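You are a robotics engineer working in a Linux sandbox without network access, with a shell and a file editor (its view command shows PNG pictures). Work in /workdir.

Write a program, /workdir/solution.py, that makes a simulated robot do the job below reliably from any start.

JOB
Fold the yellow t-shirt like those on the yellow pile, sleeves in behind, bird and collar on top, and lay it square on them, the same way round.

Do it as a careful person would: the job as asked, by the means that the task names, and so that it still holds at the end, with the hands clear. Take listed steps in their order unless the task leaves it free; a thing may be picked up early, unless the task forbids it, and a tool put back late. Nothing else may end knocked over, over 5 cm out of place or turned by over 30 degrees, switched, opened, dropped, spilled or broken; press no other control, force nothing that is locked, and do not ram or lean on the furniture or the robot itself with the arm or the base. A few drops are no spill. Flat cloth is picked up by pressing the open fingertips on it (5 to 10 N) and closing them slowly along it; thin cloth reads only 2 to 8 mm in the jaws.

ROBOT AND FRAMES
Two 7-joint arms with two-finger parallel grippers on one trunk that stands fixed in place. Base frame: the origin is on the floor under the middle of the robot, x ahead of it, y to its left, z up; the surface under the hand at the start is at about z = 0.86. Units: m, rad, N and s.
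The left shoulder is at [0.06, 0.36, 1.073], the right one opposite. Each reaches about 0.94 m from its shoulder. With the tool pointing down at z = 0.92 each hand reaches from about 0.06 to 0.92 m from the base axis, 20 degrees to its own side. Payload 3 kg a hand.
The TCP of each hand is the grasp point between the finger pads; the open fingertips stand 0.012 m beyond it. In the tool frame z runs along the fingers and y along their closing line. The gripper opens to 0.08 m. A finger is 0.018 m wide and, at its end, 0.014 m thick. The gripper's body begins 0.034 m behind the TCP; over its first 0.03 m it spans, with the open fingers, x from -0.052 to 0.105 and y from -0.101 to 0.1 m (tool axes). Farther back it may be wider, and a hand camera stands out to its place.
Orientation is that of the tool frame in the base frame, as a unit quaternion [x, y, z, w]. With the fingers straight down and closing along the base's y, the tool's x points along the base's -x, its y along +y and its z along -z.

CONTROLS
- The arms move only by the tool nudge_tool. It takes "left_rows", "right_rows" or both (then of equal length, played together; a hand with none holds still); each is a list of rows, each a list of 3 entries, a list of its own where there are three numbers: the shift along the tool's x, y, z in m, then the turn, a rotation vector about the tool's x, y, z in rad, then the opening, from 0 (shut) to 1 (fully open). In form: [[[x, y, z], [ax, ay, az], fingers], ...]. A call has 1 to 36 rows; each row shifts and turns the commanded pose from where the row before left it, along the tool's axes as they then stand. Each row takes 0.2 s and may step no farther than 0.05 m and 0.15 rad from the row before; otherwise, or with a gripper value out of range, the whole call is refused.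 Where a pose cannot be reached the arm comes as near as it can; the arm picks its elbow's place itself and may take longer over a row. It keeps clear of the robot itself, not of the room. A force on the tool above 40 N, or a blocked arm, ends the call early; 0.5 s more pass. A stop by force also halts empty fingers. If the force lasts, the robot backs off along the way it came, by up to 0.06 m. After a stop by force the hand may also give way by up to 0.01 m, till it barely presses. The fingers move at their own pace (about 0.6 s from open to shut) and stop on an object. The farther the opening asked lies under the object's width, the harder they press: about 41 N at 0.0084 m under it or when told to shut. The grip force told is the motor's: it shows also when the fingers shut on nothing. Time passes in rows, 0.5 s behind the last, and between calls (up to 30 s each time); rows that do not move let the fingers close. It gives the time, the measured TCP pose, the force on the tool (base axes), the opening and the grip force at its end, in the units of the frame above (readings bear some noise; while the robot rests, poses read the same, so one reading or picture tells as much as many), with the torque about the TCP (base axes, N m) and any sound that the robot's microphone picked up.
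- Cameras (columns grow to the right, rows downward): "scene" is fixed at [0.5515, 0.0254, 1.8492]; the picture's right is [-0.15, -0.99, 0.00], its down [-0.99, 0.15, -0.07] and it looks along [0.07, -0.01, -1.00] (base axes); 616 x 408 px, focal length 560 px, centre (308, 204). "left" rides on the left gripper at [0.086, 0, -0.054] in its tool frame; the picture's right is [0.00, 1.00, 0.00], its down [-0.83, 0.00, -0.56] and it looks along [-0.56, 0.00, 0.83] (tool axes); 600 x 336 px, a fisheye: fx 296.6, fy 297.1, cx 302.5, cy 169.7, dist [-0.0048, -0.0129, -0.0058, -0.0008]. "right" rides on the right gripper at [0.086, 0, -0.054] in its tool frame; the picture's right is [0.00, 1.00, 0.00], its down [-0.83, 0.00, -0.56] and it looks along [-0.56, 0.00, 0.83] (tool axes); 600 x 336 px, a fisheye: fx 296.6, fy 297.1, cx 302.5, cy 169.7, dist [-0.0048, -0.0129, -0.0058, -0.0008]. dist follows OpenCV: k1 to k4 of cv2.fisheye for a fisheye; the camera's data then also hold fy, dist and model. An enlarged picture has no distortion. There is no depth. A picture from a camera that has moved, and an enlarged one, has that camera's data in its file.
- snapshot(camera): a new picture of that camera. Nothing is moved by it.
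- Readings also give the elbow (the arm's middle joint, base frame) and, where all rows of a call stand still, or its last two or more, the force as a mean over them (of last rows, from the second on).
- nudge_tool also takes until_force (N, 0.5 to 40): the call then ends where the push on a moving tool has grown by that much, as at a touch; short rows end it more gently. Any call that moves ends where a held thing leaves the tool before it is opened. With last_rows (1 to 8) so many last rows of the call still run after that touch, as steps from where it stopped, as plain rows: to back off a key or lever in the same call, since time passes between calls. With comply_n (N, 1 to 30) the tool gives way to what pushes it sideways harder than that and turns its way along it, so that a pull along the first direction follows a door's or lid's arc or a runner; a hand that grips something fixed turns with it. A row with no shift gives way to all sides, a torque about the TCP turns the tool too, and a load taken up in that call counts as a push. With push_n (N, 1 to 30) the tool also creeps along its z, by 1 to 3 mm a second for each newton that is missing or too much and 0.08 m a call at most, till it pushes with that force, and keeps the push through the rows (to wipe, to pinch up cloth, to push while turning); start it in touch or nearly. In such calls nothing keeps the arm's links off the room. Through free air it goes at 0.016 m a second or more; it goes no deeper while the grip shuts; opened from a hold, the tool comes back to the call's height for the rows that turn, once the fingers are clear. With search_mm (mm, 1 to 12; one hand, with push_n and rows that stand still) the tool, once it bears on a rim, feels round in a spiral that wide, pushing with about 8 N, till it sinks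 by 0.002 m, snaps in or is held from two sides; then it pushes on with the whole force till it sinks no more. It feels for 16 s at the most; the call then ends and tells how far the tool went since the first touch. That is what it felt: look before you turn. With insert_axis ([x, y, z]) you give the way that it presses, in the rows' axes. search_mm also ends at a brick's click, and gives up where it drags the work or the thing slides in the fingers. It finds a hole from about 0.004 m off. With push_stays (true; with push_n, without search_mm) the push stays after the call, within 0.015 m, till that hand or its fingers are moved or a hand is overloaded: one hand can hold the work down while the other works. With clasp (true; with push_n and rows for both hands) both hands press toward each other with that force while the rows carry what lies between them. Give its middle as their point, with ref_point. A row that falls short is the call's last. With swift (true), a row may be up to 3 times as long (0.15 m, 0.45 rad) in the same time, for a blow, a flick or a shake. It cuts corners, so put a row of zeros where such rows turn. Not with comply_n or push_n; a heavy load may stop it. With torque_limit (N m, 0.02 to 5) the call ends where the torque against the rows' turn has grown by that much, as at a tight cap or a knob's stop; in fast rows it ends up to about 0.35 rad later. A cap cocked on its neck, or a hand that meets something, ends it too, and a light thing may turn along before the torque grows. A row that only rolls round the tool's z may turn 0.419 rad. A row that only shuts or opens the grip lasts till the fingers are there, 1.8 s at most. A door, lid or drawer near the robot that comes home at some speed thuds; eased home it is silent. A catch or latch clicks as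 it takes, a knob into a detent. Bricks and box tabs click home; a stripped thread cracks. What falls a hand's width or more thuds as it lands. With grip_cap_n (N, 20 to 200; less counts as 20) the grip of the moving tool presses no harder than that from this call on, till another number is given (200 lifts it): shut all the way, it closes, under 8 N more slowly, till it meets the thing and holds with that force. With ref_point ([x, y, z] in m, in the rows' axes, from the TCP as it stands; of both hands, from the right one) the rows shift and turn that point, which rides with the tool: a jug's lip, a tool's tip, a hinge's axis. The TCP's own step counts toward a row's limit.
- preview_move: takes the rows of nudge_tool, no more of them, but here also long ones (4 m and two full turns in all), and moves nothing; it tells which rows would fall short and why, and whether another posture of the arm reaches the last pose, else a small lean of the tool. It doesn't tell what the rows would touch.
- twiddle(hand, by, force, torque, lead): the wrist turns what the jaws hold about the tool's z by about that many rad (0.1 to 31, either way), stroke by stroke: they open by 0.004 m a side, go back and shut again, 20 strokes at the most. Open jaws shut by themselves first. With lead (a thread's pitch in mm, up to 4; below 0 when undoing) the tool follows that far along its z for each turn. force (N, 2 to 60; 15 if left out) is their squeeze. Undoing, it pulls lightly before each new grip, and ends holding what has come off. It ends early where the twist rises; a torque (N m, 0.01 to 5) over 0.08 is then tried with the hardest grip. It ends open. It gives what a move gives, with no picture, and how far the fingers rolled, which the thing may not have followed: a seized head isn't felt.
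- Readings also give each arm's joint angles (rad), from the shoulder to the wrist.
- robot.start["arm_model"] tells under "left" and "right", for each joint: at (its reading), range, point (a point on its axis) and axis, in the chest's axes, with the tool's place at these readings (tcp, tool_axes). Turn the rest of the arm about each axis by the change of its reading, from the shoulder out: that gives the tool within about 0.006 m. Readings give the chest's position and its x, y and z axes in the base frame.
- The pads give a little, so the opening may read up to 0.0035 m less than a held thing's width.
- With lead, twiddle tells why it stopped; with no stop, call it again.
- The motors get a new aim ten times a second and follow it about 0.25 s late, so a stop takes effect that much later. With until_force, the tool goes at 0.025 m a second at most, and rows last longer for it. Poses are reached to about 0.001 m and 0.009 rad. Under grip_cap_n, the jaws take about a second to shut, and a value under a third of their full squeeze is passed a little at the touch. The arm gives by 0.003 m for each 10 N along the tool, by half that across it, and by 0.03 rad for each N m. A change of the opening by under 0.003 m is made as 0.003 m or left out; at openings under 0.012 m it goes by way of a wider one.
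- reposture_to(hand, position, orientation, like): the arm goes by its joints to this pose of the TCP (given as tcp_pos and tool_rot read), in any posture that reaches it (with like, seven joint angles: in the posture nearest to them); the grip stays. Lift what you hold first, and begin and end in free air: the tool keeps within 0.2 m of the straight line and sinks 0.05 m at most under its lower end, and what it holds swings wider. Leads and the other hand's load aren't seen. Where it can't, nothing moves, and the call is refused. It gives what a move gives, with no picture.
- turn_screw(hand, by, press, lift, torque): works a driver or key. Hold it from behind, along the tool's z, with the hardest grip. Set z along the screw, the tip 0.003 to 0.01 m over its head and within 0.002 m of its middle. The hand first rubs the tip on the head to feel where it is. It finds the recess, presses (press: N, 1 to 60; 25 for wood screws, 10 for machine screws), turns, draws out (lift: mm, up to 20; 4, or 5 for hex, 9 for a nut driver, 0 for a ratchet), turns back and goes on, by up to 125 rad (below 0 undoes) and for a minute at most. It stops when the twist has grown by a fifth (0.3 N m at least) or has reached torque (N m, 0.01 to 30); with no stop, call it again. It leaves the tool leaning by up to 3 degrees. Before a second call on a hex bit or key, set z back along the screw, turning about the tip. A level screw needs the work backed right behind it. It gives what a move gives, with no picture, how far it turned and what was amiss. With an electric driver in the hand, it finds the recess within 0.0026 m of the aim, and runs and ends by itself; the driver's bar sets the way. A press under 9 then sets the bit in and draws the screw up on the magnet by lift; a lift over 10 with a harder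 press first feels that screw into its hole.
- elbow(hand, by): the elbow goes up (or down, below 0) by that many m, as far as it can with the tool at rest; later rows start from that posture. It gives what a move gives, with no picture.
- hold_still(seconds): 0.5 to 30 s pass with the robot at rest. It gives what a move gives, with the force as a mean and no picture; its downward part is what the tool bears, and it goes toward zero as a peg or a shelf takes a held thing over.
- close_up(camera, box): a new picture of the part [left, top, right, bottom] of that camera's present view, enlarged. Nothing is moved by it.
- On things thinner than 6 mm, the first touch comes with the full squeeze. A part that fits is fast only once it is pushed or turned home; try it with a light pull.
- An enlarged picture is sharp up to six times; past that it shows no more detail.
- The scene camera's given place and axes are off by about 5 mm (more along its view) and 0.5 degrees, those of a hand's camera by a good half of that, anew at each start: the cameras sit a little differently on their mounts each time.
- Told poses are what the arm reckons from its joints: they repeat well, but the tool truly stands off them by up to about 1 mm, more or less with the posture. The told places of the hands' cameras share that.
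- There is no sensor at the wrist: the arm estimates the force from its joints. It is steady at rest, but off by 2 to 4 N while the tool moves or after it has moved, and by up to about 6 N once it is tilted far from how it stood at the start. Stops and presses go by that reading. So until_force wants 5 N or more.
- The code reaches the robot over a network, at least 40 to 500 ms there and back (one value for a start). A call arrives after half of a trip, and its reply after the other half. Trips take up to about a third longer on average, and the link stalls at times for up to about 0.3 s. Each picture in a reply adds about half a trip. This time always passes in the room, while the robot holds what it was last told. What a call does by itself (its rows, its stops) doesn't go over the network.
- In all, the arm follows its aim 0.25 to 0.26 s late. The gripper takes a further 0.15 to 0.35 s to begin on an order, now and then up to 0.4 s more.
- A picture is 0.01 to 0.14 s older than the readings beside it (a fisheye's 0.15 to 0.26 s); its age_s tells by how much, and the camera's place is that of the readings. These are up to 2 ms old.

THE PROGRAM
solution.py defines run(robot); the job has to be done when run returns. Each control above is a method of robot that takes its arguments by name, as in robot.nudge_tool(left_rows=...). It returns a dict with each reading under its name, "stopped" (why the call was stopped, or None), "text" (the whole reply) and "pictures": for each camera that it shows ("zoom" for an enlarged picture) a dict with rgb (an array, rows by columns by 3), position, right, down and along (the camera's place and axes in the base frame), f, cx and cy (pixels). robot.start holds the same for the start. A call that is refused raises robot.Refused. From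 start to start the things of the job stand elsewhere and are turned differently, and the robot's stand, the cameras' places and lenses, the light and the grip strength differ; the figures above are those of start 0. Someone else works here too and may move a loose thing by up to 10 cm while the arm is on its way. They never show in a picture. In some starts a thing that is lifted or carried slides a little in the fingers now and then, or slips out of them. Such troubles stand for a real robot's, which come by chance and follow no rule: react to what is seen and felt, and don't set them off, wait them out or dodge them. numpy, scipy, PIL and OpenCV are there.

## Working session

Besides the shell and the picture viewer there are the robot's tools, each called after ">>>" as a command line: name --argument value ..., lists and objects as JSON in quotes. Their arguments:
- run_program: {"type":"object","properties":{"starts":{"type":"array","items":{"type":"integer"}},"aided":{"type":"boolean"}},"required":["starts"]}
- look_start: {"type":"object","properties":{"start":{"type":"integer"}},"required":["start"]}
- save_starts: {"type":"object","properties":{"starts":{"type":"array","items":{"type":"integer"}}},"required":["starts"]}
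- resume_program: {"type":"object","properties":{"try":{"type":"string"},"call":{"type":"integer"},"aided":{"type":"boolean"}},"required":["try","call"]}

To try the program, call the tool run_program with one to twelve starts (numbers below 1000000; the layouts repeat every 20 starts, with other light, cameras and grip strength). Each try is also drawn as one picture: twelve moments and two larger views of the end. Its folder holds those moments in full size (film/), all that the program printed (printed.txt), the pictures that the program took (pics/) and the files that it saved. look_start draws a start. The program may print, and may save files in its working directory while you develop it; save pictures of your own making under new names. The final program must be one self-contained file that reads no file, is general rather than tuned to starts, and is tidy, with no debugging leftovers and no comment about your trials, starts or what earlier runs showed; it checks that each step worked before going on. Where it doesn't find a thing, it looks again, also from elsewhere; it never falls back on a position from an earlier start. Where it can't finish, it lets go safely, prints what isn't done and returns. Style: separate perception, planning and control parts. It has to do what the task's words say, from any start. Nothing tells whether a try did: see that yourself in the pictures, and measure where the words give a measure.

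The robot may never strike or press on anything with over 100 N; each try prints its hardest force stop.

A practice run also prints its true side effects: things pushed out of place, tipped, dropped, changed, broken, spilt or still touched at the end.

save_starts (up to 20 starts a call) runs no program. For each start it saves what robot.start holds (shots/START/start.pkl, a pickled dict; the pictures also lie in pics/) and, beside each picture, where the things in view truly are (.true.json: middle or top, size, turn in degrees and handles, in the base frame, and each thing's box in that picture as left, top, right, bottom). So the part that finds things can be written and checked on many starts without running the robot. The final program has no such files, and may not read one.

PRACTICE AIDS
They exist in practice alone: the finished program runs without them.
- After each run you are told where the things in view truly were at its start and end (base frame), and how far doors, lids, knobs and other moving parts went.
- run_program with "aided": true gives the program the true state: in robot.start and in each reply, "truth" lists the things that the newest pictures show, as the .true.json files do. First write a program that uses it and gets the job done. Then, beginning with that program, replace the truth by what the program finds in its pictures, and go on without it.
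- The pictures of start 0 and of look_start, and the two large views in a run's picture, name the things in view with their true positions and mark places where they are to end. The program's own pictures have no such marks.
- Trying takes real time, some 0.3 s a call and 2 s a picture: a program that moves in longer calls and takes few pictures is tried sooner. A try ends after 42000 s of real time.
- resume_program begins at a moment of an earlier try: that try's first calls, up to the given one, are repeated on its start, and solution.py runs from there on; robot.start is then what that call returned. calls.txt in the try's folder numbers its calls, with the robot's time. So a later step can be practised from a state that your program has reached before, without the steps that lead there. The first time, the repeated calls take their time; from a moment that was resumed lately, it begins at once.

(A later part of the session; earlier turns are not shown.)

>>> run_program --starts '[161,162,165,167,168,172,173,174,175,176,177,178]' --aided true

```text
start 161: the program ran to its end; ended at 332 s after 163 calls; force stops 0; side effects: none; picture: runs/025_start161/film.png
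truly, at the start (base frame, m): yellow t-shirt middle [0.635, -0.18, 0.862], its own corners (two of the hem, then the upper outer ends) [[0.819, -0.313, 0.862], [0.816, -0.043, 0.865], [0.545, 0.028, 0.863], [0.55, -0.39, 0.863]], the middle of its top edge [0.474, -0.182, 0.862], 100% lying open; folded yellow t-shirt middle [0.591, 0.331, 0.898], turned -85.0 degrees; folded yellow t-shirt middle [0.6, 0.338, 0.878], turned -88.0 degrees; shirt pile board middle [0.6, 0.337, 0.881], turned -86.0 degrees
truly, at the end (base frame, m): yellow t-shirt middle [0.583, 0.33, 0.92], its own corners (two of the hem, then the upper outer ends) [[0.66, 0.382, 0.916], [0.662, 0.296, 0.921], [0.63, 0.334, 0.913], [0.628, 0.327, 0.92]], the middle of its top edge [0.674, 0.339, 0.91], 29% lying open; folded yellow t-shirt middle [0.591, 0.331, 0.898], turned -85.0 degrees; folded yellow t-shirt middle [0.6, 0.338, 0.878], turned -88.0 degrees; shirt pile board middle [0.6, 0.337, 0.881], turned -86.0 degrees; blunt pencil middle [0.851, 0.35, 0.864], turned -84.0 degrees; separated paint bottle middle [0.88, 0.25, 0.908], turned 90.0 degrees; blunt pencil middle [0.851, 0.39, 0.864], turned -87.0 degrees; blunt pencil middle [0.851, 0.43, 0.864], turned -90.0 degrees
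truly, parts that move: ultrasonic run key slides from 0 (shut) to 4 (open) mm: -0 at the start, -0 to -0 on the way, -0 at the end; paint shaker switch turns from 0 (shut) to 36 (open) degrees: -0 at the start, -0 to -0 on the way, -0 at the end; paint shaker cup turns from 0 (shut) to 360 (open) degrees: -0 at the start, -0 to -0 on the way, -0 at the end; shavings drawer slides from 0 (shut) to 78 (open) mm: 0 at the start, 0 to 0 on the way, 0 at the end
Done: the shirt lies folded on the pile.

start 162: the program ran to its end; ended at 293 s after 162 calls; force stops 0; side effects: none; picture: runs/025_start162/film.png
truly, at the start (base frame, m): yellow t-shirt middle [0.642, -0.18, 0.862], its own corners (two of the hem, then the upper outer ends) [[0.462, -0.042, 0.862], [0.458, -0.312, 0.865], [0.727, -0.391, 0.863], [0.733, 0.028, 0.863]], the middle of its top edge [0.803, -0.183, 0.862], 100% lying open; folded yellow t-shirt middle [0.588, 0.3, 0.898], turned -66.0 degrees; folded yellow t-shirt middle [0.593, 0.312, 0.878], turned -69.0 degrees; shirt pile board middle [0.595, 0.308, 0.881], turned -67.0 degrees; separated paint bottle middle [0.88, 0.25, 0.908], turned 90.0 degrees; separated paint bottle middle [0.88, 0.18, 0.908], turned 90.0 degrees; blunt pencil middle [0.851, 0.35, 0.864], turned -84.0 degrees; blunt pencil middle [0.851, 0.39, 0.864], turned -87.0 degrees; airbrush colour cup middle [0.88, 0.01, 0.876], turned 90.0 degrees
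truly, at the end (base frame, m): yellow t-shirt middle [0.575, 0.298, 0.918], its own corners (two of the hem, then the upper outer ends) [[0.633, 0.372, 0.917], [0.68, 0.278, 0.917], [0.599, 0.339, 0.922], [0.617, 0.305, 0.913]], the middle of its top edge [0.647, 0.342, 0.914], 30% lying open; folded yellow t-shirt middle [0.588, 0.3, 0.898], turned -66.0 degrees; folded yellow t-shirt middle [0.593, 0.312, 0.878], turned -69.0 degrees; shirt pile board middle [0.595, 0.308, 0.881], turned -67.0 degrees; separated paint bottle middle [0.88, 0.25, 0.908], turned 90.0 degrees; blunt pencil middle [0.851, 0.35, 0.864], turned -84.0 degrees; blunt pencil middle [0.851, 0.39, 0.864], turned -87.0 degrees
truly, parts that move: paint shaker switch turns from 0 (shut) to 36 (open) degrees: -0 at the start, -0 to -0 on the way, -0 at the end; ultrasonic run key slides from 0 (shut) to 4 (open) mm: -0 at the start, -0 to -0 on the way, -0 at the end; paint shaker cup turns from 0 (shut) to 360 (open) degrees: -0 at the start, -0 to -0 on the way, -0 at the end; painting bench top left drawer slides from 0 (shut) to 601 (open) mm: 0 at the start, 0 to 0 on the way, 0 at the end; painting bench bottom left drawer slides from 0 (shut) to 601 (open) mm: 0 at the start, 0 to 0 on the way, 0 at the end; painting bench top far left drawer slides from 0 (shut) to 601 (open) mm: 0 at the start, 0 to 0 on the way, 0 at the end; shavings drawer slides from 0 (shut) to 78 (open) mm: 0 at the start, 0 to 0 on the way, 0 at the end
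Done: the shirt lies folded on the pile.

start 165: the program ran to its end; ended at 282 s after 162 calls; force stops 0; side effects: none; picture: runs/025_start165/film.png
truly, at the start (base frame, m): yellow t-shirt middle [0.642, -0.18, 0.862], its own corners (two of the hem, then the upper outer ends) [[0.456, -0.051, 0.862], [0.465, -0.32, 0.865], [0.737, -0.386, 0.863], [0.723, 0.032, 0.863]], the middle of its top edge [0.803, -0.174, 0.862], 100% lying open; folded yellow t-shirt middle [0.582, 0.248, 0.898], turned -69.0 degrees; folded yellow t-shirt middle [0.589, 0.26, 0.878], turned -72.0 degrees; shirt pile board middle [0.59, 0.256, 0.881], turned -71.0 degrees; separated paint bottle middle [0.88, 0.25, 0.908], turned 90.0 degrees; blunt pencil middle [0.851, 0.35, 0.864], turned -84.0 degrees; blunt pencil middle [0.851, 0.39, 0.864], turned -87.0 degrees; separated paint bottle middle [0.88, 0.18, 0.908], turned 90.0 degrees; blunt pencil middle [0.851, 0.43, 0.864], turned -90.0 degrees
truly, at the end (base frame, m): yellow t-shirt middle [0.573, 0.241, 0.92], its own corners (two of the hem, then the upper outer ends) [[0.645, 0.298, 0.919], [0.67, 0.207, 0.917], [0.603, 0.279, 0.927], [0.63, 0.239, 0.917]], the middle of its top edge [0.652, 0.276, 0.922], 29% lying open; folded yellow t-shirt middle [0.583, 0.248, 0.898], turned -69.0 degrees; folded yellow t-shirt middle [0.589, 0.26, 0.878], turned -72.0 degrees; shirt pile board middle [0.59, 0.256, 0.881], turned -71.0 degrees; separated paint bottle middle [0.88, 0.25, 0.908], turned 90.0 degrees; separated paint bottle middle [0.88, 0.18, 0.908], turned 90.0 degrees
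truly, parts that move: ultrasonic run key slides from 0 (shut) to 4 (open) mm: -0 at the start, -0 to -0 on the way, -0 at the end; paint shaker switch turns from 0 (shut) to 36 (open) degrees: -0 at the start, -0 to -0 on the way, -0 at the end; paint shaker cup turns from 0 (shut) to 360 (open) degrees: -0 at the start, -0 to -0 on the way, -0 at the end; painting bench top left drawer slides from 0 (shut) to 601 (open) mm: 0 at the start, 0 to 0 on the way, 0 at the end; painting bench bottom left drawer slides from 0 (shut) to 601 (open) mm: 0 at the start, 0 to 0 on the way, 0 at the end; painting bench top far left drawer slides from 0 (shut) to 601 (open) mm: 0 at the start, 0 to 0 on the way, 0 at the end; painting bench bottom far left drawer slides from 0 (shut) to 601 (open) mm: 0 at the start, 0 to 0 on the way, 0 at the end; shavings drawer slides from 0 (shut) to 78 (open) mm: 0 at the start, 0 to 0 on the way, 0 at the end
Done: the shirt lies folded on the pile.

start 167: the program ran to its end; ended at 267 s after 162 calls; force stops 0; side effects: none; picture: runs/025_start167/film.png
truly, at the start (base frame, m): yellow t-shirt middle [0.642, -0.181, 0.862], its own corners (two of the hem, then the upper outer ends) [[0.482, -0.02, 0.862], [0.442, -0.287, 0.865], [0.698, -0.4, 0.863], [0.76, 0.013, 0.863]], the middle of its top edge [0.801, -0.204, 0.862], 100% lying open; folded yellow t-shirt middle [0.583, 0.246, 0.898], turned -73.0 degrees; folded yellow t-shirt middle [0.591, 0.258, 0.878], turned -76.0 degrees; shirt pile board middle [0.592, 0.254, 0.881], turned -75.0 degrees; separated paint bottle middle [0.88, 0.25, 0.908], turned 90.0 degrees; separated paint bottle middle [0.88, 0.18, 0.908], turned 90.0 degrees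; blunt pencil middle [0.851, 0.35, 0.864], turned -84.0 degrees; blunt pencil middle [0.851, 0.39, 0.864], turned -87.0 degrees; blunt pencil middle [0.851, 0.43, 0.864], turned -90.0 degrees
truly, at the end (base frame, m): yellow t-shirt middle [0.577, 0.245, 0.92], its own corners (two of the hem, then the upper outer ends) [[0.642, 0.303, 0.916], [0.663, 0.212, 0.916], [0.635, 0.277, 0.915], [0.622, 0.223, 0.916]], the middle of its top edge [0.662, 0.281, 0.916], 29% lying open; folded yellow t-shirt middle [0.584, 0.246, 0.898], turned -73.0 degrees; folded yellow t-shirt middle [0.591, 0.258, 0.878], turned -76.0 degrees; shirt pile board middle [0.592, 0.254, 0.881], turned -75.0 degrees; separated paint bottle middle [0.88, 0.25, 0.908], turned 90.0 degrees; separated paint bottle middle [0.88, 0.18, 0.908], turned 90.0 degrees
truly, parts that move: paint shaker switch turns from 0 (shut) to 36 (open) degrees: -0 at the start, -0 to -0 on the way, -0 at the end; ultrasonic run key slides from 0 (shut) to 4 (open) mm: -0 at the start, -0 to -0 on the way, -0 at the end; paint shaker cup turns from 0 (shut) to 360 (open) degrees: -0 at the start, -0 to -0 on the way, -0 at the end; painting bench top far left drawer slides from 0 (shut) to 601 (open) mm: 0 at the start, 0 to 0 on the way, 0 at the end; shavings drawer slides from 0 (shut) to 78 (open) mm: 0 at the start, 0 to 0 on the way, 0 at the end
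Done: the shirt lies folded on the pile.

start 168: the program ran to its end; ended at 269 s after 163 calls; force stops 0; side effects: none; picture: runs/025_start168/film.png
truly, at the start (base frame, m): yellow t-shirt middle [0.635, -0.179, 0.862], its own corners (two of the hem, then the upper outer ends) [[0.793, -0.342, 0.862], [0.837, -0.076, 0.865], [0.583, 0.041, 0.863], [0.514, -0.371, 0.863]], the middle of its top edge [0.476, -0.153, 0.862], 100% lying open; folded yellow t-shirt middle [0.598, 0.319, 0.898], turned -80.0 degrees; folded yellow t-shirt middle [0.607, 0.33, 0.878], turned -83.0 degrees; shirt pile board middle [0.608, 0.326, 0.881], turned -81.0 degrees
truly, at the end (base frame, m): yellow t-shirt middle [0.594, 0.319, 0.919], its own corners (two of the hem, then the upper outer ends) [[0.662, 0.359, 0.916], [0.674, 0.277, 0.915], [0.64, 0.301, 0.913], [0.646, 0.312, 0.914]], the middle of its top edge [0.683, 0.338, 0.91], 30% lying open; folded yellow t-shirt middle [0.598, 0.319, 0.898], turned -80.0 degrees; folded yellow t-shirt middle [0.607, 0.33, 0.878], turned -83.0 degrees; shirt pile board middle [0.608, 0.326, 0.881], turned -81.0 degrees; separated paint bottle middle [0.88, 0.25, 0.908], turned 90.0 degrees; blunt pencil middle [0.851, 0.35, 0.864], turned -84.0 degrees; blunt pencil middle [0.851, 0.39, 0.864], turned -87.0 degrees; blunt pencil middle [0.851, 0.43, 0.864], turned -90.0 degrees; separated paint bottle middle [0.88, 0.18, 0.908], turned 90.0 degrees
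truly, parts that move: paint shaker switch turns from 0 (shut) to 36 (open) degrees: -0 at the start, -0 to -0 on the way, -0 at the end; ultrasonic run key slides from 0 (shut) to 4 (open) mm: -0 at the start, -0 to -0 on the way, -0 at the end; painting bench top far left drawer slides from 0 (shut) to 601 (open) mm: 0 at the start, 0 to 0 on the way, 0 at the end; paint shaker cup turns from 0 (shut) to 360 (open) degrees: -0 at the start, -0 to -0 on the way, -0 at the end; shavings drawer slides from 0 (shut) to 78 (open) mm: 0 at the start, 0 to 0 on the way, 0 at the end
Done: the shirt lies folded on the pile.

start 172: the program ran to its end; ended at 255 s after 162 calls; force stops 0; side effects: none; picture: runs/025_start172/film.png
truly, at the start (base frame, m): yellow t-shirt middle [0.635, -0.18, 0.862], its own corners (two of the hem, then the upper outer ends) [[0.835, -0.287, 0.862], [0.795, -0.02, 0.865], [0.517, 0.014, 0.863], [0.579, -0.4, 0.863]], the middle of its top edge [0.476, -0.204, 0.862], 100% lying open; folded yellow t-shirt middle [0.582, 0.321, 0.898], turned -82.0 degrees; folded yellow t-shirt middle [0.591, 0.33, 0.878], turned -84.0 degrees; shirt pile board middle [0.592, 0.327, 0.881], turned -83.0 degrees
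truly, at the end (base frame, m): yellow t-shirt middle [0.573, 0.321, 0.92], its own corners (two of the hem, then the upper outer ends) [[0.643, 0.374, 0.918], [0.652, 0.286, 0.916], [0.618, 0.344, 0.913], [0.615, 0.306, 0.923]], the middle of its top edge [0.661, 0.335, 0.91], 30% lying open; folded yellow t-shirt middle [0.582, 0.321, 0.898], turned -82.0 degrees; folded yellow t-shirt middle [0.591, 0.33, 0.878], turned -84.0 degrees; shirt pile board middle [0.592, 0.327, 0.881], turned -83.0 degrees; blunt pencil middle [0.851, 0.35, 0.864], turned -84.0 degrees; separated paint bottle middle [0.88, 0.25, 0.908], turned 90.0 degrees; blunt pencil middle [0.851, 0.39, 0.864], turned -87.0 degrees
truly, parts that move: ultrasonic run key slides from 0 (shut) to 4 (open) mm: -0 at the start, -0 to -0 on the way, -0 at the end; paint shaker switch turns from 0 (shut) to 36 (open) degrees: -0 at the start, -0 to -0 on the way, -0 at the end; paint shaker cup turns from 0 (shut) to 360 (open) degrees: -0 at the start, -0 to -0 on the way, -0 at the end; painting bench top far left drawer slides from 0 (shut) to 601 (open) mm: 0 at the start, 0 to 0 on the way, 0 at the end; shavings drawer slides from 0 (shut) to 78 (open) mm: 0 at the start, 0 to 0 on the way, 0 at the end
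Done: the shirt lies folded on the pile.

start 173: the program ran to its end; ended at 252 s after 163 calls; force stops 0; side effects: none; picture: runs/025_start173/film.png
truly, at the start (base frame, m): yellow t-shirt middle [0.635, -0.18, 0.862], its own corners (two of the hem, then the upper outer ends) [[0.824, -0.305, 0.862], [0.81, -0.037, 0.865], [0.537, 0.025, 0.863], [0.558, -0.393, 0.863]], the middle of its top edge [0.474, -0.188, 0.862], 100% lying open; folded yellow t-shirt middle [0.607, 0.281, 0.898], turned -86.0 degrees; folded yellow t-shirt middle [0.617, 0.286, 0.878], turned -89.0 degrees; shirt pile board middle [0.617, 0.286, 0.881], turned -87.0 degrees
truly, at the end (base frame, m): yellow t-shirt middle [0.596, 0.282, 0.92], its own corners (two of the hem, then the upper outer ends) [[0.678, 0.322, 0.915], [0.682, 0.222, 0.92], [0.622, 0.289, 0.913], [0.639, 0.266, 0.934]], the middle of its top edge [0.681, 0.289, 0.914], 29% lying open; folded yellow t-shirt middle [0.607, 0.281, 0.898], turned -86.0 degrees; folded yellow t-shirt middle [0.617, 0.286, 0.878], turned -89.0 degrees; shirt pile board middle [0.617, 0.286, 0.881], turned -87.0 degrees; separated paint bottle middle [0.88, 0.25, 0.908], turned 90.0 degrees; separated paint bottle middle [0.88, 0.18, 0.908], turned 90.0 degrees; blunt pencil middle [0.851, 0.35, 0.864], turned -84.0 degrees; blunt pencil middle [0.851, 0.39, 0.864], turned -87.0 degrees
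truly, parts that move: paint shaker switch turns from 0 (shut) to 36 (open) degrees: -0 at the start, -0 to -0 on the way, -0 at the end; ultrasonic run key slides from 0 (shut) to 4 (open) mm: -0 at the start, -0 to -0 on the way, -0 at the end; paint shaker cup turns from 0 (shut) to 360 (open) degrees: -0 at the start, -0 to -0 on the way, -0 at the end; shavings drawer slides from 0 (shut) to 78 (open) mm: 0 at the start, 0 to 0 on the way, 0 at the end
Done: the shirt lies folded on the pile.

start 174: the program ran to its end; ended at 252 s after 166 calls; force stops 0; side effects: none; picture: runs/025_start174/film.png
truly, at the start (base frame, m): yellow t-shirt middle [0.635, -0.18, 0.862], its own corners (two of the hem, then the upper outer ends) [[0.809, -0.325, 0.862], [0.825, -0.056, 0.865], [0.56, 0.035, 0.863], [0.535, -0.383, 0.863]], the middle of its top edge [0.474, -0.17, 0.862], 100% lying open; folded yellow t-shirt middle [0.582, 0.302, 0.898], turned -99.0 degrees; folded yellow t-shirt middle [0.59, 0.296, 0.878], turned -102.0 degrees; shirt pile board middle [0.593, 0.305, 0.881], turned -100.0 degrees; airbrush colour cup middle [0.88, 0.01, 0.876], turned 90.0 degrees; ultrasonic run key middle [0.971, -0.042, 0.89], slid to -0.0 (shut 0.0, open 0.004); airbrush colour cup middle [0.88, 0.07, 0.876], turned 90.0 degrees; painting bench top left drawer middle [0.777, -0.219, 0.73], slid to 0.0 (shut 0.0, open 0.601)
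truly, at the end (base frame, m): yellow t-shirt middle [0.572, 0.305, 0.919], its own corners (two of the hem, then the upper outer ends) [[0.651, 0.311, 0.915], [0.641, 0.259, 0.915], [0.627, 0.313, 0.915], [0.599, 0.264, 0.923]], the middle of its top edge [0.66, 0.297, 0.914], 29% lying open; folded yellow t-shirt middle [0.582, 0.302, 0.898], turned -99.0 degrees; folded yellow t-shirt middle [0.59, 0.296, 0.878], turned -102.0 degrees; shirt pile board middle [0.593, 0.305, 0.881], turned -100.0 degrees; separated paint bottle middle [0.88, 0.25, 0.908], turned 90.0 degrees; blunt pencil middle [0.851, 0.35, 0.864], turned -84.0 degrees
truly, parts that move: ultrasonic run key slides from 0 (shut) to 4 (open) mm: -0 at the start, -0 to -0 on the way, -0 at the end; painting bench top left drawer slides from 0 (shut) to 601 (open) mm: 0 at the start, 0 to 0 on the way, 0 at the end; paint shaker switch turns from 0 (shut) to 36 (open) degrees: -0 at the start, -0 to -0 on the way, -0 at the end; painting bench bottom left drawer slides from 0 (shut) to 601 (open) mm: 0 at the start, 0 to 0 on the way, 0 at the end; paint shaker cup turns from 0 (shut) to 360 (open) degrees: -0 at the start, -0 to -0 on the way, -0 at the end; painting bench top far left drawer slides from 0 (shut) to 601 (open) mm: 0 at the start, 0 to 0 on the way, 0 at the end; shavings drawer slides from 0 (shut) to 78 (open) mm: 0 at the start, 0 to 0 on the way, 0 at the end; painting bench bottom far left drawer slides from 0 (shut) to 601 (open) mm: 0 at the start, 0 to 0 on the way, 0 at the end
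Done: the shirt lies folded on the pile.

start 175: the program ran to its end; ended at 301 s after 163 calls; force stops 0; side effects: none; picture: runs/025_start175/film.png
truly, at the start (base frame, m): yellow t-shirt middle [0.642, -0.18, 0.862], its own corners (two of the hem, then the upper outer ends) [[0.451, -0.058, 0.862], [0.47, -0.326, 0.865], [0.744, -0.382, 0.863], [0.715, 0.035, 0.863]], the middle of its top edge [0.803, -0.168, 0.862], 100% lying open; folded yellow t-shirt middle [0.59, 0.274, 0.898], turned -77.0 degrees; folded yellow t-shirt middle [0.598, 0.285, 0.878], turned -79.0 degrees; shirt pile board middle [0.599, 0.281, 0.881], turned -78.0 degrees
truly, at the end (base frame, m): yellow t-shirt middle [0.584, 0.271, 0.921], its own corners (two of the hem, then the upper outer ends) [[0.662, 0.313, 0.919], [0.681, 0.231, 0.917], [0.639, 0.292, 0.925], [0.628, 0.255, 0.915]], the middle of its top edge [0.664, 0.298, 0.921], 29% lying open; folded yellow t-shirt middle [0.59, 0.274, 0.898], turned -77.0 degrees; folded yellow t-shirt middle [0.598, 0.285, 0.878], turned -79.0 degrees; shirt pile board middle [0.599, 0.281, 0.881], turned -78.0 degrees; separated paint bottle middle [0.88, 0.25, 0.908], turned 90.0 degrees; separated paint bottle middle [0.88, 0.18, 0.908], turned 90.0 degrees; blunt pencil middle [0.851, 0.35, 0.864], turned -84.0 degrees
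truly, parts that move: paint shaker switch turns from 0 (shut) to 36 (open) degrees: -0 at the start, -0 to -0 on the way, -0 at the end; ultrasonic run key slides from 0 (shut) to 4 (open) mm: -0 at the start, -0 to -0 on the way, -0 at the end; painting bench top left drawer slides from 0 (shut) to 601 (open) mm: 0 at the start, 0 to 0 on the way, 0 at the end; painting bench bottom left drawer slides from 0 (shut) to 601 (open) mm: 0 at the start, 0 to 0 on the way, 0 at the end; painting bench top far left drawer slides from 0 (shut) to 601 (open) mm: 0 at the start, 0 to 0 on the way, 0 at the end; painting bench bottom far left drawer slides from 0 (shut) to 601 (open) mm: 0 at the start, 0 to 0 on the way, 0 at the end; paint shaker cup turns from 0 (shut) to 360 (open) degrees: -0 at the start, -0 to -0 on the way, -0 at the end; shavings drawer slides from 0 (shut) to 78 (open) mm: 0 at the start, 0 to 0 on the way, 0 at the end
Done: the shirt lies folded on the pile.

start 176: the program ran to its end; ended at 286 s after 164 calls; force stops 0; side effects: none; picture: runs/025_start176/film.png
truly, at the start (base frame, m): yellow t-shirt middle [0.642, -0.18, 0.862], its own corners (two of the hem, then the upper outer ends) [[0.491, -0.011, 0.862], [0.437, -0.275, 0.865], [0.686, -0.403, 0.863], [0.771, 0.006, 0.863]], the middle of its top edge [0.8, -0.213, 0.862], 100% lying open; folded yellow t-shirt middle [0.592, 0.249, 0.898], turned -73.0 degrees; folded yellow t-shirt middle [0.6, 0.261, 0.878], turned -76.0 degrees; shirt pile board middle [0.601, 0.257, 0.881], turned -75.0 degrees; blunt pencil middle [0.851, 0.35, 0.864], turned -84.0 degrees; separated paint bottle middle [0.88, 0.25, 0.908], turned 90.0 degrees; blunt pencil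 middle [0.851, 0.39, 0.864], turned -87.0 degrees
truly, at the end (base frame, m): yellow t-shirt middle [0.583, 0.246, 0.921], its own corners (two of the hem, then the upper outer ends) [[0.661, 0.301, 0.917], [0.669, 0.24, 0.921], [0.614, 0.287, 0.922], [0.631, 0.235, 0.919]], the middle of its top edge [0.663, 0.275, 0.918], 28% lying open; folded yellow t-shirt middle [0.592, 0.25, 0.898], turned -73.0 degrees; folded yellow t-shirt middle [0.6, 0.261, 0.878], turned -76.0 degrees; shirt pile board middle [0.601, 0.257, 0.881], turned -75.0 degrees; separated paint bottle middle [0.88, 0.25, 0.908], turned 90.0 degrees; separated paint bottle middle [0.88, 0.18, 0.908], turned 90.0 degrees; blunt pencil middle [0.851, 0.35, 0.864], turned -84.0 degrees
truly, parts that move: paint shaker switch turns from 0 (shut) to 36 (open) degrees: -0 at the start, -0 to -0 on the way, -0 at the end; ultrasonic run key slides from 0 (shut) to 4 (open) mm: -0 at the start, -0 to -0 on the way, -0 at the end; paint shaker cup turns from 0 (shut) to 360 (open) degrees: -0 at the start, -0 to -0 on the way, -0 at the end; painting bench top far left drawer slides from 0 (shut) to 601 (open) mm: 0 at the start, 0 to 0 on the way, 0 at the end; shavings drawer slides from 0 (shut) to 78 (open) mm: 0 at the start, 0 to 0 on the way, 0 at the end
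Done: the shirt lies folded on the pile.

start 177: the program ran to its end; ended at 258 s after 163 calls; force stops 0; side effects: none; picture: runs/025_start177/film.png
truly, at the start (base frame, m): yellow t-shirt middle [0.635, -0.18, 0.862], its own corners (two of the hem, then the upper outer ends) [[0.839, -0.279, 0.862], [0.789, -0.015, 0.865], [0.51, 0.009, 0.863], [0.587, -0.402, 0.863]], the middle of its top edge [0.477, -0.21, 0.862], 100% lying open; folded yellow t-shirt middle [0.596, 0.294, 0.898], turned -82.0 degrees; folded yellow t-shirt middle [0.606, 0.303, 0.878], turned -84.0 degrees; shirt pile board middle [0.606, 0.3, 0.881], turned -83.0 degrees; separated paint bottle middle [0.88, 0.25, 0.908], turned 90.0 degrees; blunt pencil middle [0.851, 0.35, 0.864], turned -84.0 degrees; blunt pencil middle [0.851, 0.39, 0.864], turned -87.0 degrees; blunt pencil middle [0.851, 0.43, 0.864], turned -90.0 degrees; separated paint bottle middle [0.88, 0.18, 0.908], turned 90.0 degrees; airbrush colour cup middle [0.88, 0.01, 0.876], turned 90.0 degrees; airbrush colour cup middle [0.88, 0.07, 0.876], turned 90.0 degrees
truly, at the end (base frame, m): yellow t-shirt middle [0.584, 0.294, 0.92], its own corners (two of the hem, then the upper outer ends) [[0.653, 0.325, 0.921], [0.656, 0.257, 0.916], [0.635, 0.28, 0.913], [0.634, 0.278, 0.916]], the middle of its top edge [0.675, 0.308, 0.91], 29% lying open; folded yellow t-shirt middle [0.6, 0.294, 0.898], turned -81.0 degrees; folded yellow t-shirt middle [0.609, 0.304, 0.878], turned -84.0 degrees; shirt pile board middle [0.606, 0.3, 0.881], turned -83.0 degrees; separated paint bottle middle [0.88, 0.25, 0.908], turned 90.0 degrees; blunt pencil middle [0.851, 0.35, 0.864],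 turned -84.0 degrees; separated paint bottle middle [0.88, 0.18, 0.908], turned 90.0 degrees; blunt pencil middle [0.851, 0.39, 0.864], turned -87.0 degrees
truly, parts that move: paint shaker switch turns from 0 (shut) to 36 (open) degrees: -0 at the start, -0 to -0 on the way, -0 at the end; ultrasonic run key slides from 0 (shut) to 4 (open) mm: -0 at the start, -0 to -0 on the way, -0 at the end; paint shaker cup turns from 0 (shut) to 360 (open) degrees: -0 at the start, -0 to -0 on the way, -0 at the end; painting bench top far left drawer slides from 0 (shut) to 601 (open) mm: 0 at the start, 0 to 0 on the way, 0 at the end; shavings drawer slides from 0 (shut) to 78 (open) mm: 0 at the start, 0 to 0 on the way, 0 at the end
Done: the shirt lies folded on the pile.

start 178: the program ran to its end; ended at 275 s after 162 calls; force stops 0; side effects: none; picture: runs/025_start178/film.png
truly, at the start (base frame, m): yellow t-shirt middle [0.635, -0.179, 0.862], its own corners (two of the hem, then the upper outer ends) [[0.804, -0.33, 0.862], [0.829, -0.062, 0.865], [0.567, 0.037, 0.863], [0.528, -0.38, 0.863]], the middle of its top edge [0.475, -0.165, 0.862], 100% lying open; folded yellow t-shirt middle [0.577, 0.3, 0.898], turned -76.0 degrees; folded yellow t-shirt middle [0.585, 0.312, 0.878], turned -78.0 degrees; shirt pile board middle [0.586, 0.308, 0.881], turned -77.0 degrees; separated paint bottle middle [0.88, 0.25, 0.908], turned 90.0 degrees; separated paint bottle middle [0.88, 0.18, 0.908], turned 90.0 degrees; airbrush colour cup middle [0.88, 0.01, 0.876], turned 90.0 degrees; blunt pencil middle [0.851, 0.35, 0.864], turned -84.0 degrees; blunt pencil middle [0.851, 0.39, 0.864], turned -87.0 degrees; airbrush colour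 cup middle [0.88, 0.07, 0.876], turned 90.0 degrees; ultrasonic run key middle [0.971, -0.042, 0.89], slid to -0.0 (shut 0.0, open 0.004); blunt pencil middle [0.851, 0.43, 0.864], turned -90.0 degrees
truly, at the end (base frame, m): yellow t-shirt middle [0.564, 0.302, 0.92], its own corners (two of the hem, then the upper outer ends) [[0.633, 0.36, 0.915], [0.651, 0.286, 0.92], [0.603, 0.302, 0.913], [0.606, 0.29, 0.92]], the middle of its top edge [0.649, 0.318, 0.913], 28% lying open; folded yellow t-shirt middle [0.577, 0.3, 0.898], turned -76.0 degrees; folded yellow t-shirt middle [0.585, 0.312, 0.878], turned -78.0 degrees; shirt pile board middle [0.586, 0.308, 0.881], turned -77.0 degrees; separated paint bottle middle [0.88, 0.25, 0.908], turned 90.0 degrees; blunt pencil middle [0.851, 0.35, 0.864], turned -84.0 degrees
truly, parts that move: ultrasonic run key slides from 0 (shut) to 4 (open) mm: -0 at the start, -0 to -0 on the way, -0 at the end; paint shaker switch turns from 0 (shut) to 36 (open) degrees: -0 at the start, -0 to -0 on the way, -0 at the end; painting bench top far left drawer slides from 0 (shut) to 601 (open) mm: 0 at the start, 0 to 0 on the way, 0 at the end; paint shaker cup turns from 0 (shut) to 360 (open) degrees: -0 at the start, -0 to -0 on the way, -0 at the end; shavings drawer slides from 0 (shut) to 78 (open) mm: 0 at the start, 0 to 0 on the way, 0 at the end
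Done: the shirt lies folded on the pile.
```

```bash
cd /workdir; for d in runs/025_start*; do echo "${d:9} $(grep '## pinched' $d/log.txt | cut -c12- | tr '\n' ' ') $(grep '## skew' $d/log.txt | cut -c8- | tr '\n' ' ') $(grep '## placed_by' $d/log.txt | tail -2 | awk '{print $NF}' | tr '\n' ' ')"; grep '## trace' $d/log.txt | cut -c9-; done; python dev/ends.py 025
```

```text
start161 3.4/3.2 3.0/3.2 4.6/6.3   -0.0005  -2.8544e-05  0.0027) 0.0066) 
 lookout  neck -165    2 front   49  -58 back   52  -58 hem t   28  -30 s -200 -174 top_z  243
 over     neck  138    3 front   55  -63 back   57  -69 hem t   31  -26 s  109  120 top_z  194
 laid     neck   85    0 front   72  -75 back   68  -72 hem t   37  -42 s   78   67 top_z   42
 over     neck  133   10 front   66  -59 back   70  -60 hem t   38  -23 s  107  123 top_z  195
 laid     neck   84   -1 front   77  -75 back   71  -73 hem t   40  -43 s   75   69 top_z   43
 free     neck   85   -1 front   70  -75 back   65  -66 hem t   40  -43 s   75   69 top_z   43
 patted   neck   85   -1 front   72  -75 back   66  -65 hem t   43  -43 s   75   70 top_z   35
start162 4.0/3.6 3.2/3.2 6.1/7.2   0.0051  0.0036  0.0021) 0.0021) 
 lookout  neck -130    7 front   54  -64 back   66  -49 hem t   31  -37 s -193 -180 top_z  242
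 over     neck  165   14 front   63  -54 back   81  -62 hem t   45  -38 s  123  129 top_z  197
 laid     neck   76   11 front   83  -84 back   73  -71 hem t   53  -54 s   70   76 top_z   42
 over     neck  145    1 front   67  -78 back   69  -67 hem t   33  -53 s  123  136 top_z  196
 laid     neck   70   13 front   78  -90 back   74  -69 hem t   47  -61 s   71   74 top_z   42
 free     neck   71   13 front   78  -89 back   72  -63 hem t   47  -61 s   71   74 top_z   43
 patted   neck   71   14 front   79  -86 back   73  -68 hem t   47  -58 s   71   76 top_z   35
start165 3.4/3.2 2.9/2.9 6.5/6.5   0.0042  0.0015  0.0020) 0.0023) 
 lookout  neck -139    2 front   58  -64 back   62  -49 hem t   30  -42 s -191 -196 top_z  244
 over     neck  149    6 front   59  -65 back   73  -61 hem t   34  -48 s  107  112 top_z  200
 laid     neck   80    5 front   89  -81 back   72  -69 hem t   38  -60 s   78   73 top_z   45
 over     neck  132   -1 front   73  -81 back   64  -69 hem t   24  -58 s  104  114 top_z  200
 laid     neck   79    3 front   85  -84 back   72  -69 hem t   28  -67 s   79   71 top_z   45
 free     neck   79    3 front   85  -85 back   64  -68 hem t   28  -67 s   79   71 top_z   40
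 patted   neck   77    2 front   86  -85 back   61  -67 hem t   25  -68 s   78   69 top_z   38
start167 3.7/3.4 2.7/3.1 6.8/6.1   0.0106  0.0077  0.0039) 0.0037) 
 lookout  neck -135   23 front   62  -49 back   63  -56 hem t   33  -34 s -192 -186 top_z  244
 over     neck  162   21 front   58  -55 back   70  -61 hem t   39  -43 s  116  121 top_z  203
 laid     neck   82   16 front   88  -77 back   75  -70 hem t   50  -48 s   71   71 top_z   44
 over     neck  154    7 front   61  -80 back   65  -79 hem t   29  -53 s  116  120 top_z  201
 laid     neck   85   11 front   89  -81 back   75  -70 hem t   38  -55 s   72   67 top_z   45
 free     neck   84   11 front   85  -80 back   72  -64 hem t   38  -55 s   73   67 top_z   45
 patted   neck   85   10 front   84  -81 back   73  -63 hem t   37  -56 s   73   67 top_z   41
start168 3.3/3.6 3.9/2.7 6.0/5.1   0.0101  0.0092  0.0026) 0.0029) 
 lookout  neck -166    1 front   66  -55 back   24  -57 hem t   29  -33 s -198 -192 top_z  240
 over     neck  132   10 front   60  -52 back   67  -73 hem t   36  -39 s  112   99 top_z  193
 laid     neck   85    8 front   90  -66 back   78  -75 hem t   36  -45 s   68   66 top_z   41
 over     neck  129   -5 front   76  -70 back   54  -86 hem t   18  -54 s  103   95 top_z  194
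 laid     neck   87    6 front   95  -69 back   78  -74 hem t   29  -53 s   70   67 top_z   41
 free     neck   87    6 front   95  -69 back   79  -64 hem t   29  -53 s   70   68 top_z   39
 patted   neck   87    5 front   96  -70 back   73  -67 hem t   29  -54 s   70   67 top_z   36
start172 2.8/3.2 3.5/3.5 6.3/5.3   0.0061  0.0017  0.0005) 0.0058) 
 lookout  neck -161    3 front   53  -65 back   67  -63 hem t   41  -36 s -188 -187 top_z  240
 over     neck  123   12 front   54  -68 back   73  -70 hem t   41  -43 s  118  105 top_z  199
 laid     neck   82    7 front   89  -78 back   81  -72 hem t   51  -49 s   64   67 top_z   43
 over     neck  126    4 front   56  -76 back   70  -79 hem t   35  -50 s  119  104 top_z  198
 laid     neck   81    2 front   86  -83 back   80  -72 hem t   44  -46 s   66   63 top_z   43
 free     neck   82    2 front   86  -83 back   72  -68 hem t   43  -46 s   67   63 top_z   42
 patted   neck   80    1 front   86  -84 back   72  -67 hem t   42  -46 s   67   64 top_z   33
start173 3.2/3.2 3.2/3.2 6.8/7.2   0.0038  0.0048  0.0012) 0.0016) 
 lookout  neck -161   10 front   58  -58 back   73  -49 hem t   41  -32 s -188 -165 top_z  246
 over     neck  146   12 front   65  -61 back   72  -65 hem t   44  -34 s  120  146 top_z  203
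 laid     neck   77    4 front   85  -77 back   79  -77 hem t   49  -60 s   73   74 top_z   44
 over     neck  139    1 front   63  -71 back   67  -71 hem t   32  -48 s  115  136 top_z  204
 laid     neck   75    6 front   83  -75 back   80  -77 hem t   39  -63 s   73   73 top_z   45
 free     neck   76    6 front   83  -75 back   75  -73 hem t   39  -63 s   74   73 top_z   36
 patted   neck   75    4 front   86  -77 back   74  -73 hem t   37  -63 s   74   71 top_z   36
start174 3.1/3.1 3.1/3.5 6.6/5.1   0.0008  -0.0014  0.0013) 0.0075) 
 lookout  neck -176   12 front   55  -61 back   60  -61 hem t   32  -34 s -213 -188 top_z  245
 over     neck  128   14 front   53  -66 back   70  -62 hem t   31  -36 s   97  110 top_z  204
 laid     neck   79   13 front   59  -81 back   80  -69 hem t   23  -38 s   69   67 top_z   43
 over     neck  121    2 front   61  -80 back   39  -74 hem t   12  -42 s   98  103 top_z  202
 laid     neck   79    5 front   73  -88 back   80  -69 hem t   18  -37 s   66   64 top_z   43
 free     neck   79    5 front   73  -88 back   73  -63 hem t   18  -37 s   66   64 top_z   35
 patted   neck   77    6 front   82  -87 back   76  -66 hem t   19  -34 s   66   64 top_z   29
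start175 3.4/3.4 2.5/3.4 7.0/5.9   0.0019  0.0040  0.0009) 0.0051) 
 lookout  neck -137    7 front   66  -49 back   19  -52 hem t   16  -39 s -188 -192 top_z  245
 over     neck  148   10 front   62  -63 back   63  -63 hem t   22  -46 s  109  102 top_z  198
 laid     neck   78    8 front   77  -86 back   72  -69 hem t   31  -56 s   79   83 top_z   43
 over     neck  150    1 front   65  -87 back   53  -77 hem t    5  -57 s  123  116 top_z  198
 laid     neck   78    6 front   86  -82 back   71  -68 hem t   20  -63 s   79   80 top_z   43
 free     neck   79    5 front   87  -83 back   72  -66 hem t   20  -64 s   80   81 top_z   43
 patted   neck   79    6 front   88  -82 back   69  -67 hem t   21  -63 s   80   80 top_z   37
start176 3.8/3.5 2.6/3.4 6.1/7.0   0.0039  0.0011  0.0028) 0.0037) 
 lookout  neck -129   -5 front   56  -65 back   52  -29 hem t   28  -20 s -184 -193 top_z  246
 over     neck  171    1 front   64  -54 back   53  -64 hem t   28  -27 s  129  112 top_z  202
 laid     neck   78    2 front   83  -71 back   70  -69 hem t   39  -24 s   83   74 top_z   43
 over     neck  141   -6 front   75  -75 back   45  -49 hem t   20  -32 s  104  111 top_z  201
 laid     neck   79    2 front   82  -82 back   71  -69 hem t   32  -34 s   83   74 top_z   44
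 free     neck   79    2 front   82  -82 back   67  -65 hem t   32  -34 s   83   74 top_z   41
 patted   neck   77    3 front   85  -81 back   68  -63 hem t   29  -32 s   83   73 top_z   35
start177 3.3/3.7 3.4/3.7 6.7/6.7   0.0083  0.0039  0.0013) 0.0033) 
 lookout  neck -161    6 front   65  -57 back   38  -54 hem t   24  -18 s -193 -196 top_z  243
 over     neck  140    0 front   58  -64 back   66  -59 hem t   19  -22 s  112   95 top_z  198
 laid     neck   85    7 front   88  -68 back   77  -77 hem t   29  -37 s   69   62 top_z   44
 over     neck  122   -3 front   62  -71 back   57  -69 hem t   17  -37 s  109   97 top_z  198
 laid     neck   84    1 front   86  -73 back   76  -78 hem t   23  -44 s   68   62 top_z   45
 free     neck   84    1 front   86  -73 back   74  -73 hem t   23  -44 s   68   62 top_z   38
 patted   neck   82    3 front   88  -69 back   74  -69 hem t   22  -45 s   62   56 top_z   35
start178 2.9/3.2 3.5/3.2 6.1/6.4   0.0073  0.0033  0.0028) 0.0064) 
 lookout  neck -172   10 front   49  -45 back   84   -6 hem t   48  -17 s -184 -195 top_z  247
 over     neck  140   11 front   53  -49 back   84  -62 hem t   44  -19 s  130  115 top_z  200
 laid     neck   76    6 front   89  -72 back   76  -76 hem t   57  -34 s   68   70 top_z   45
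 over     neck  133    1 front   69  -54 back   75  -71 hem t   35  -30 s  118  119 top_z  199
 laid     neck   73    2 front   87  -77 back   75  -77 hem t   45  -39 s   69   69 top_z   44
 free     neck   73    2 front   87  -77 back   75  -71 hem t   45  -40 s   69   69 top_z   39
 patted   neck   74   -2 front   83  -75 back   75  -69 hem t   42  -34 s   69   68 top_z   38
```

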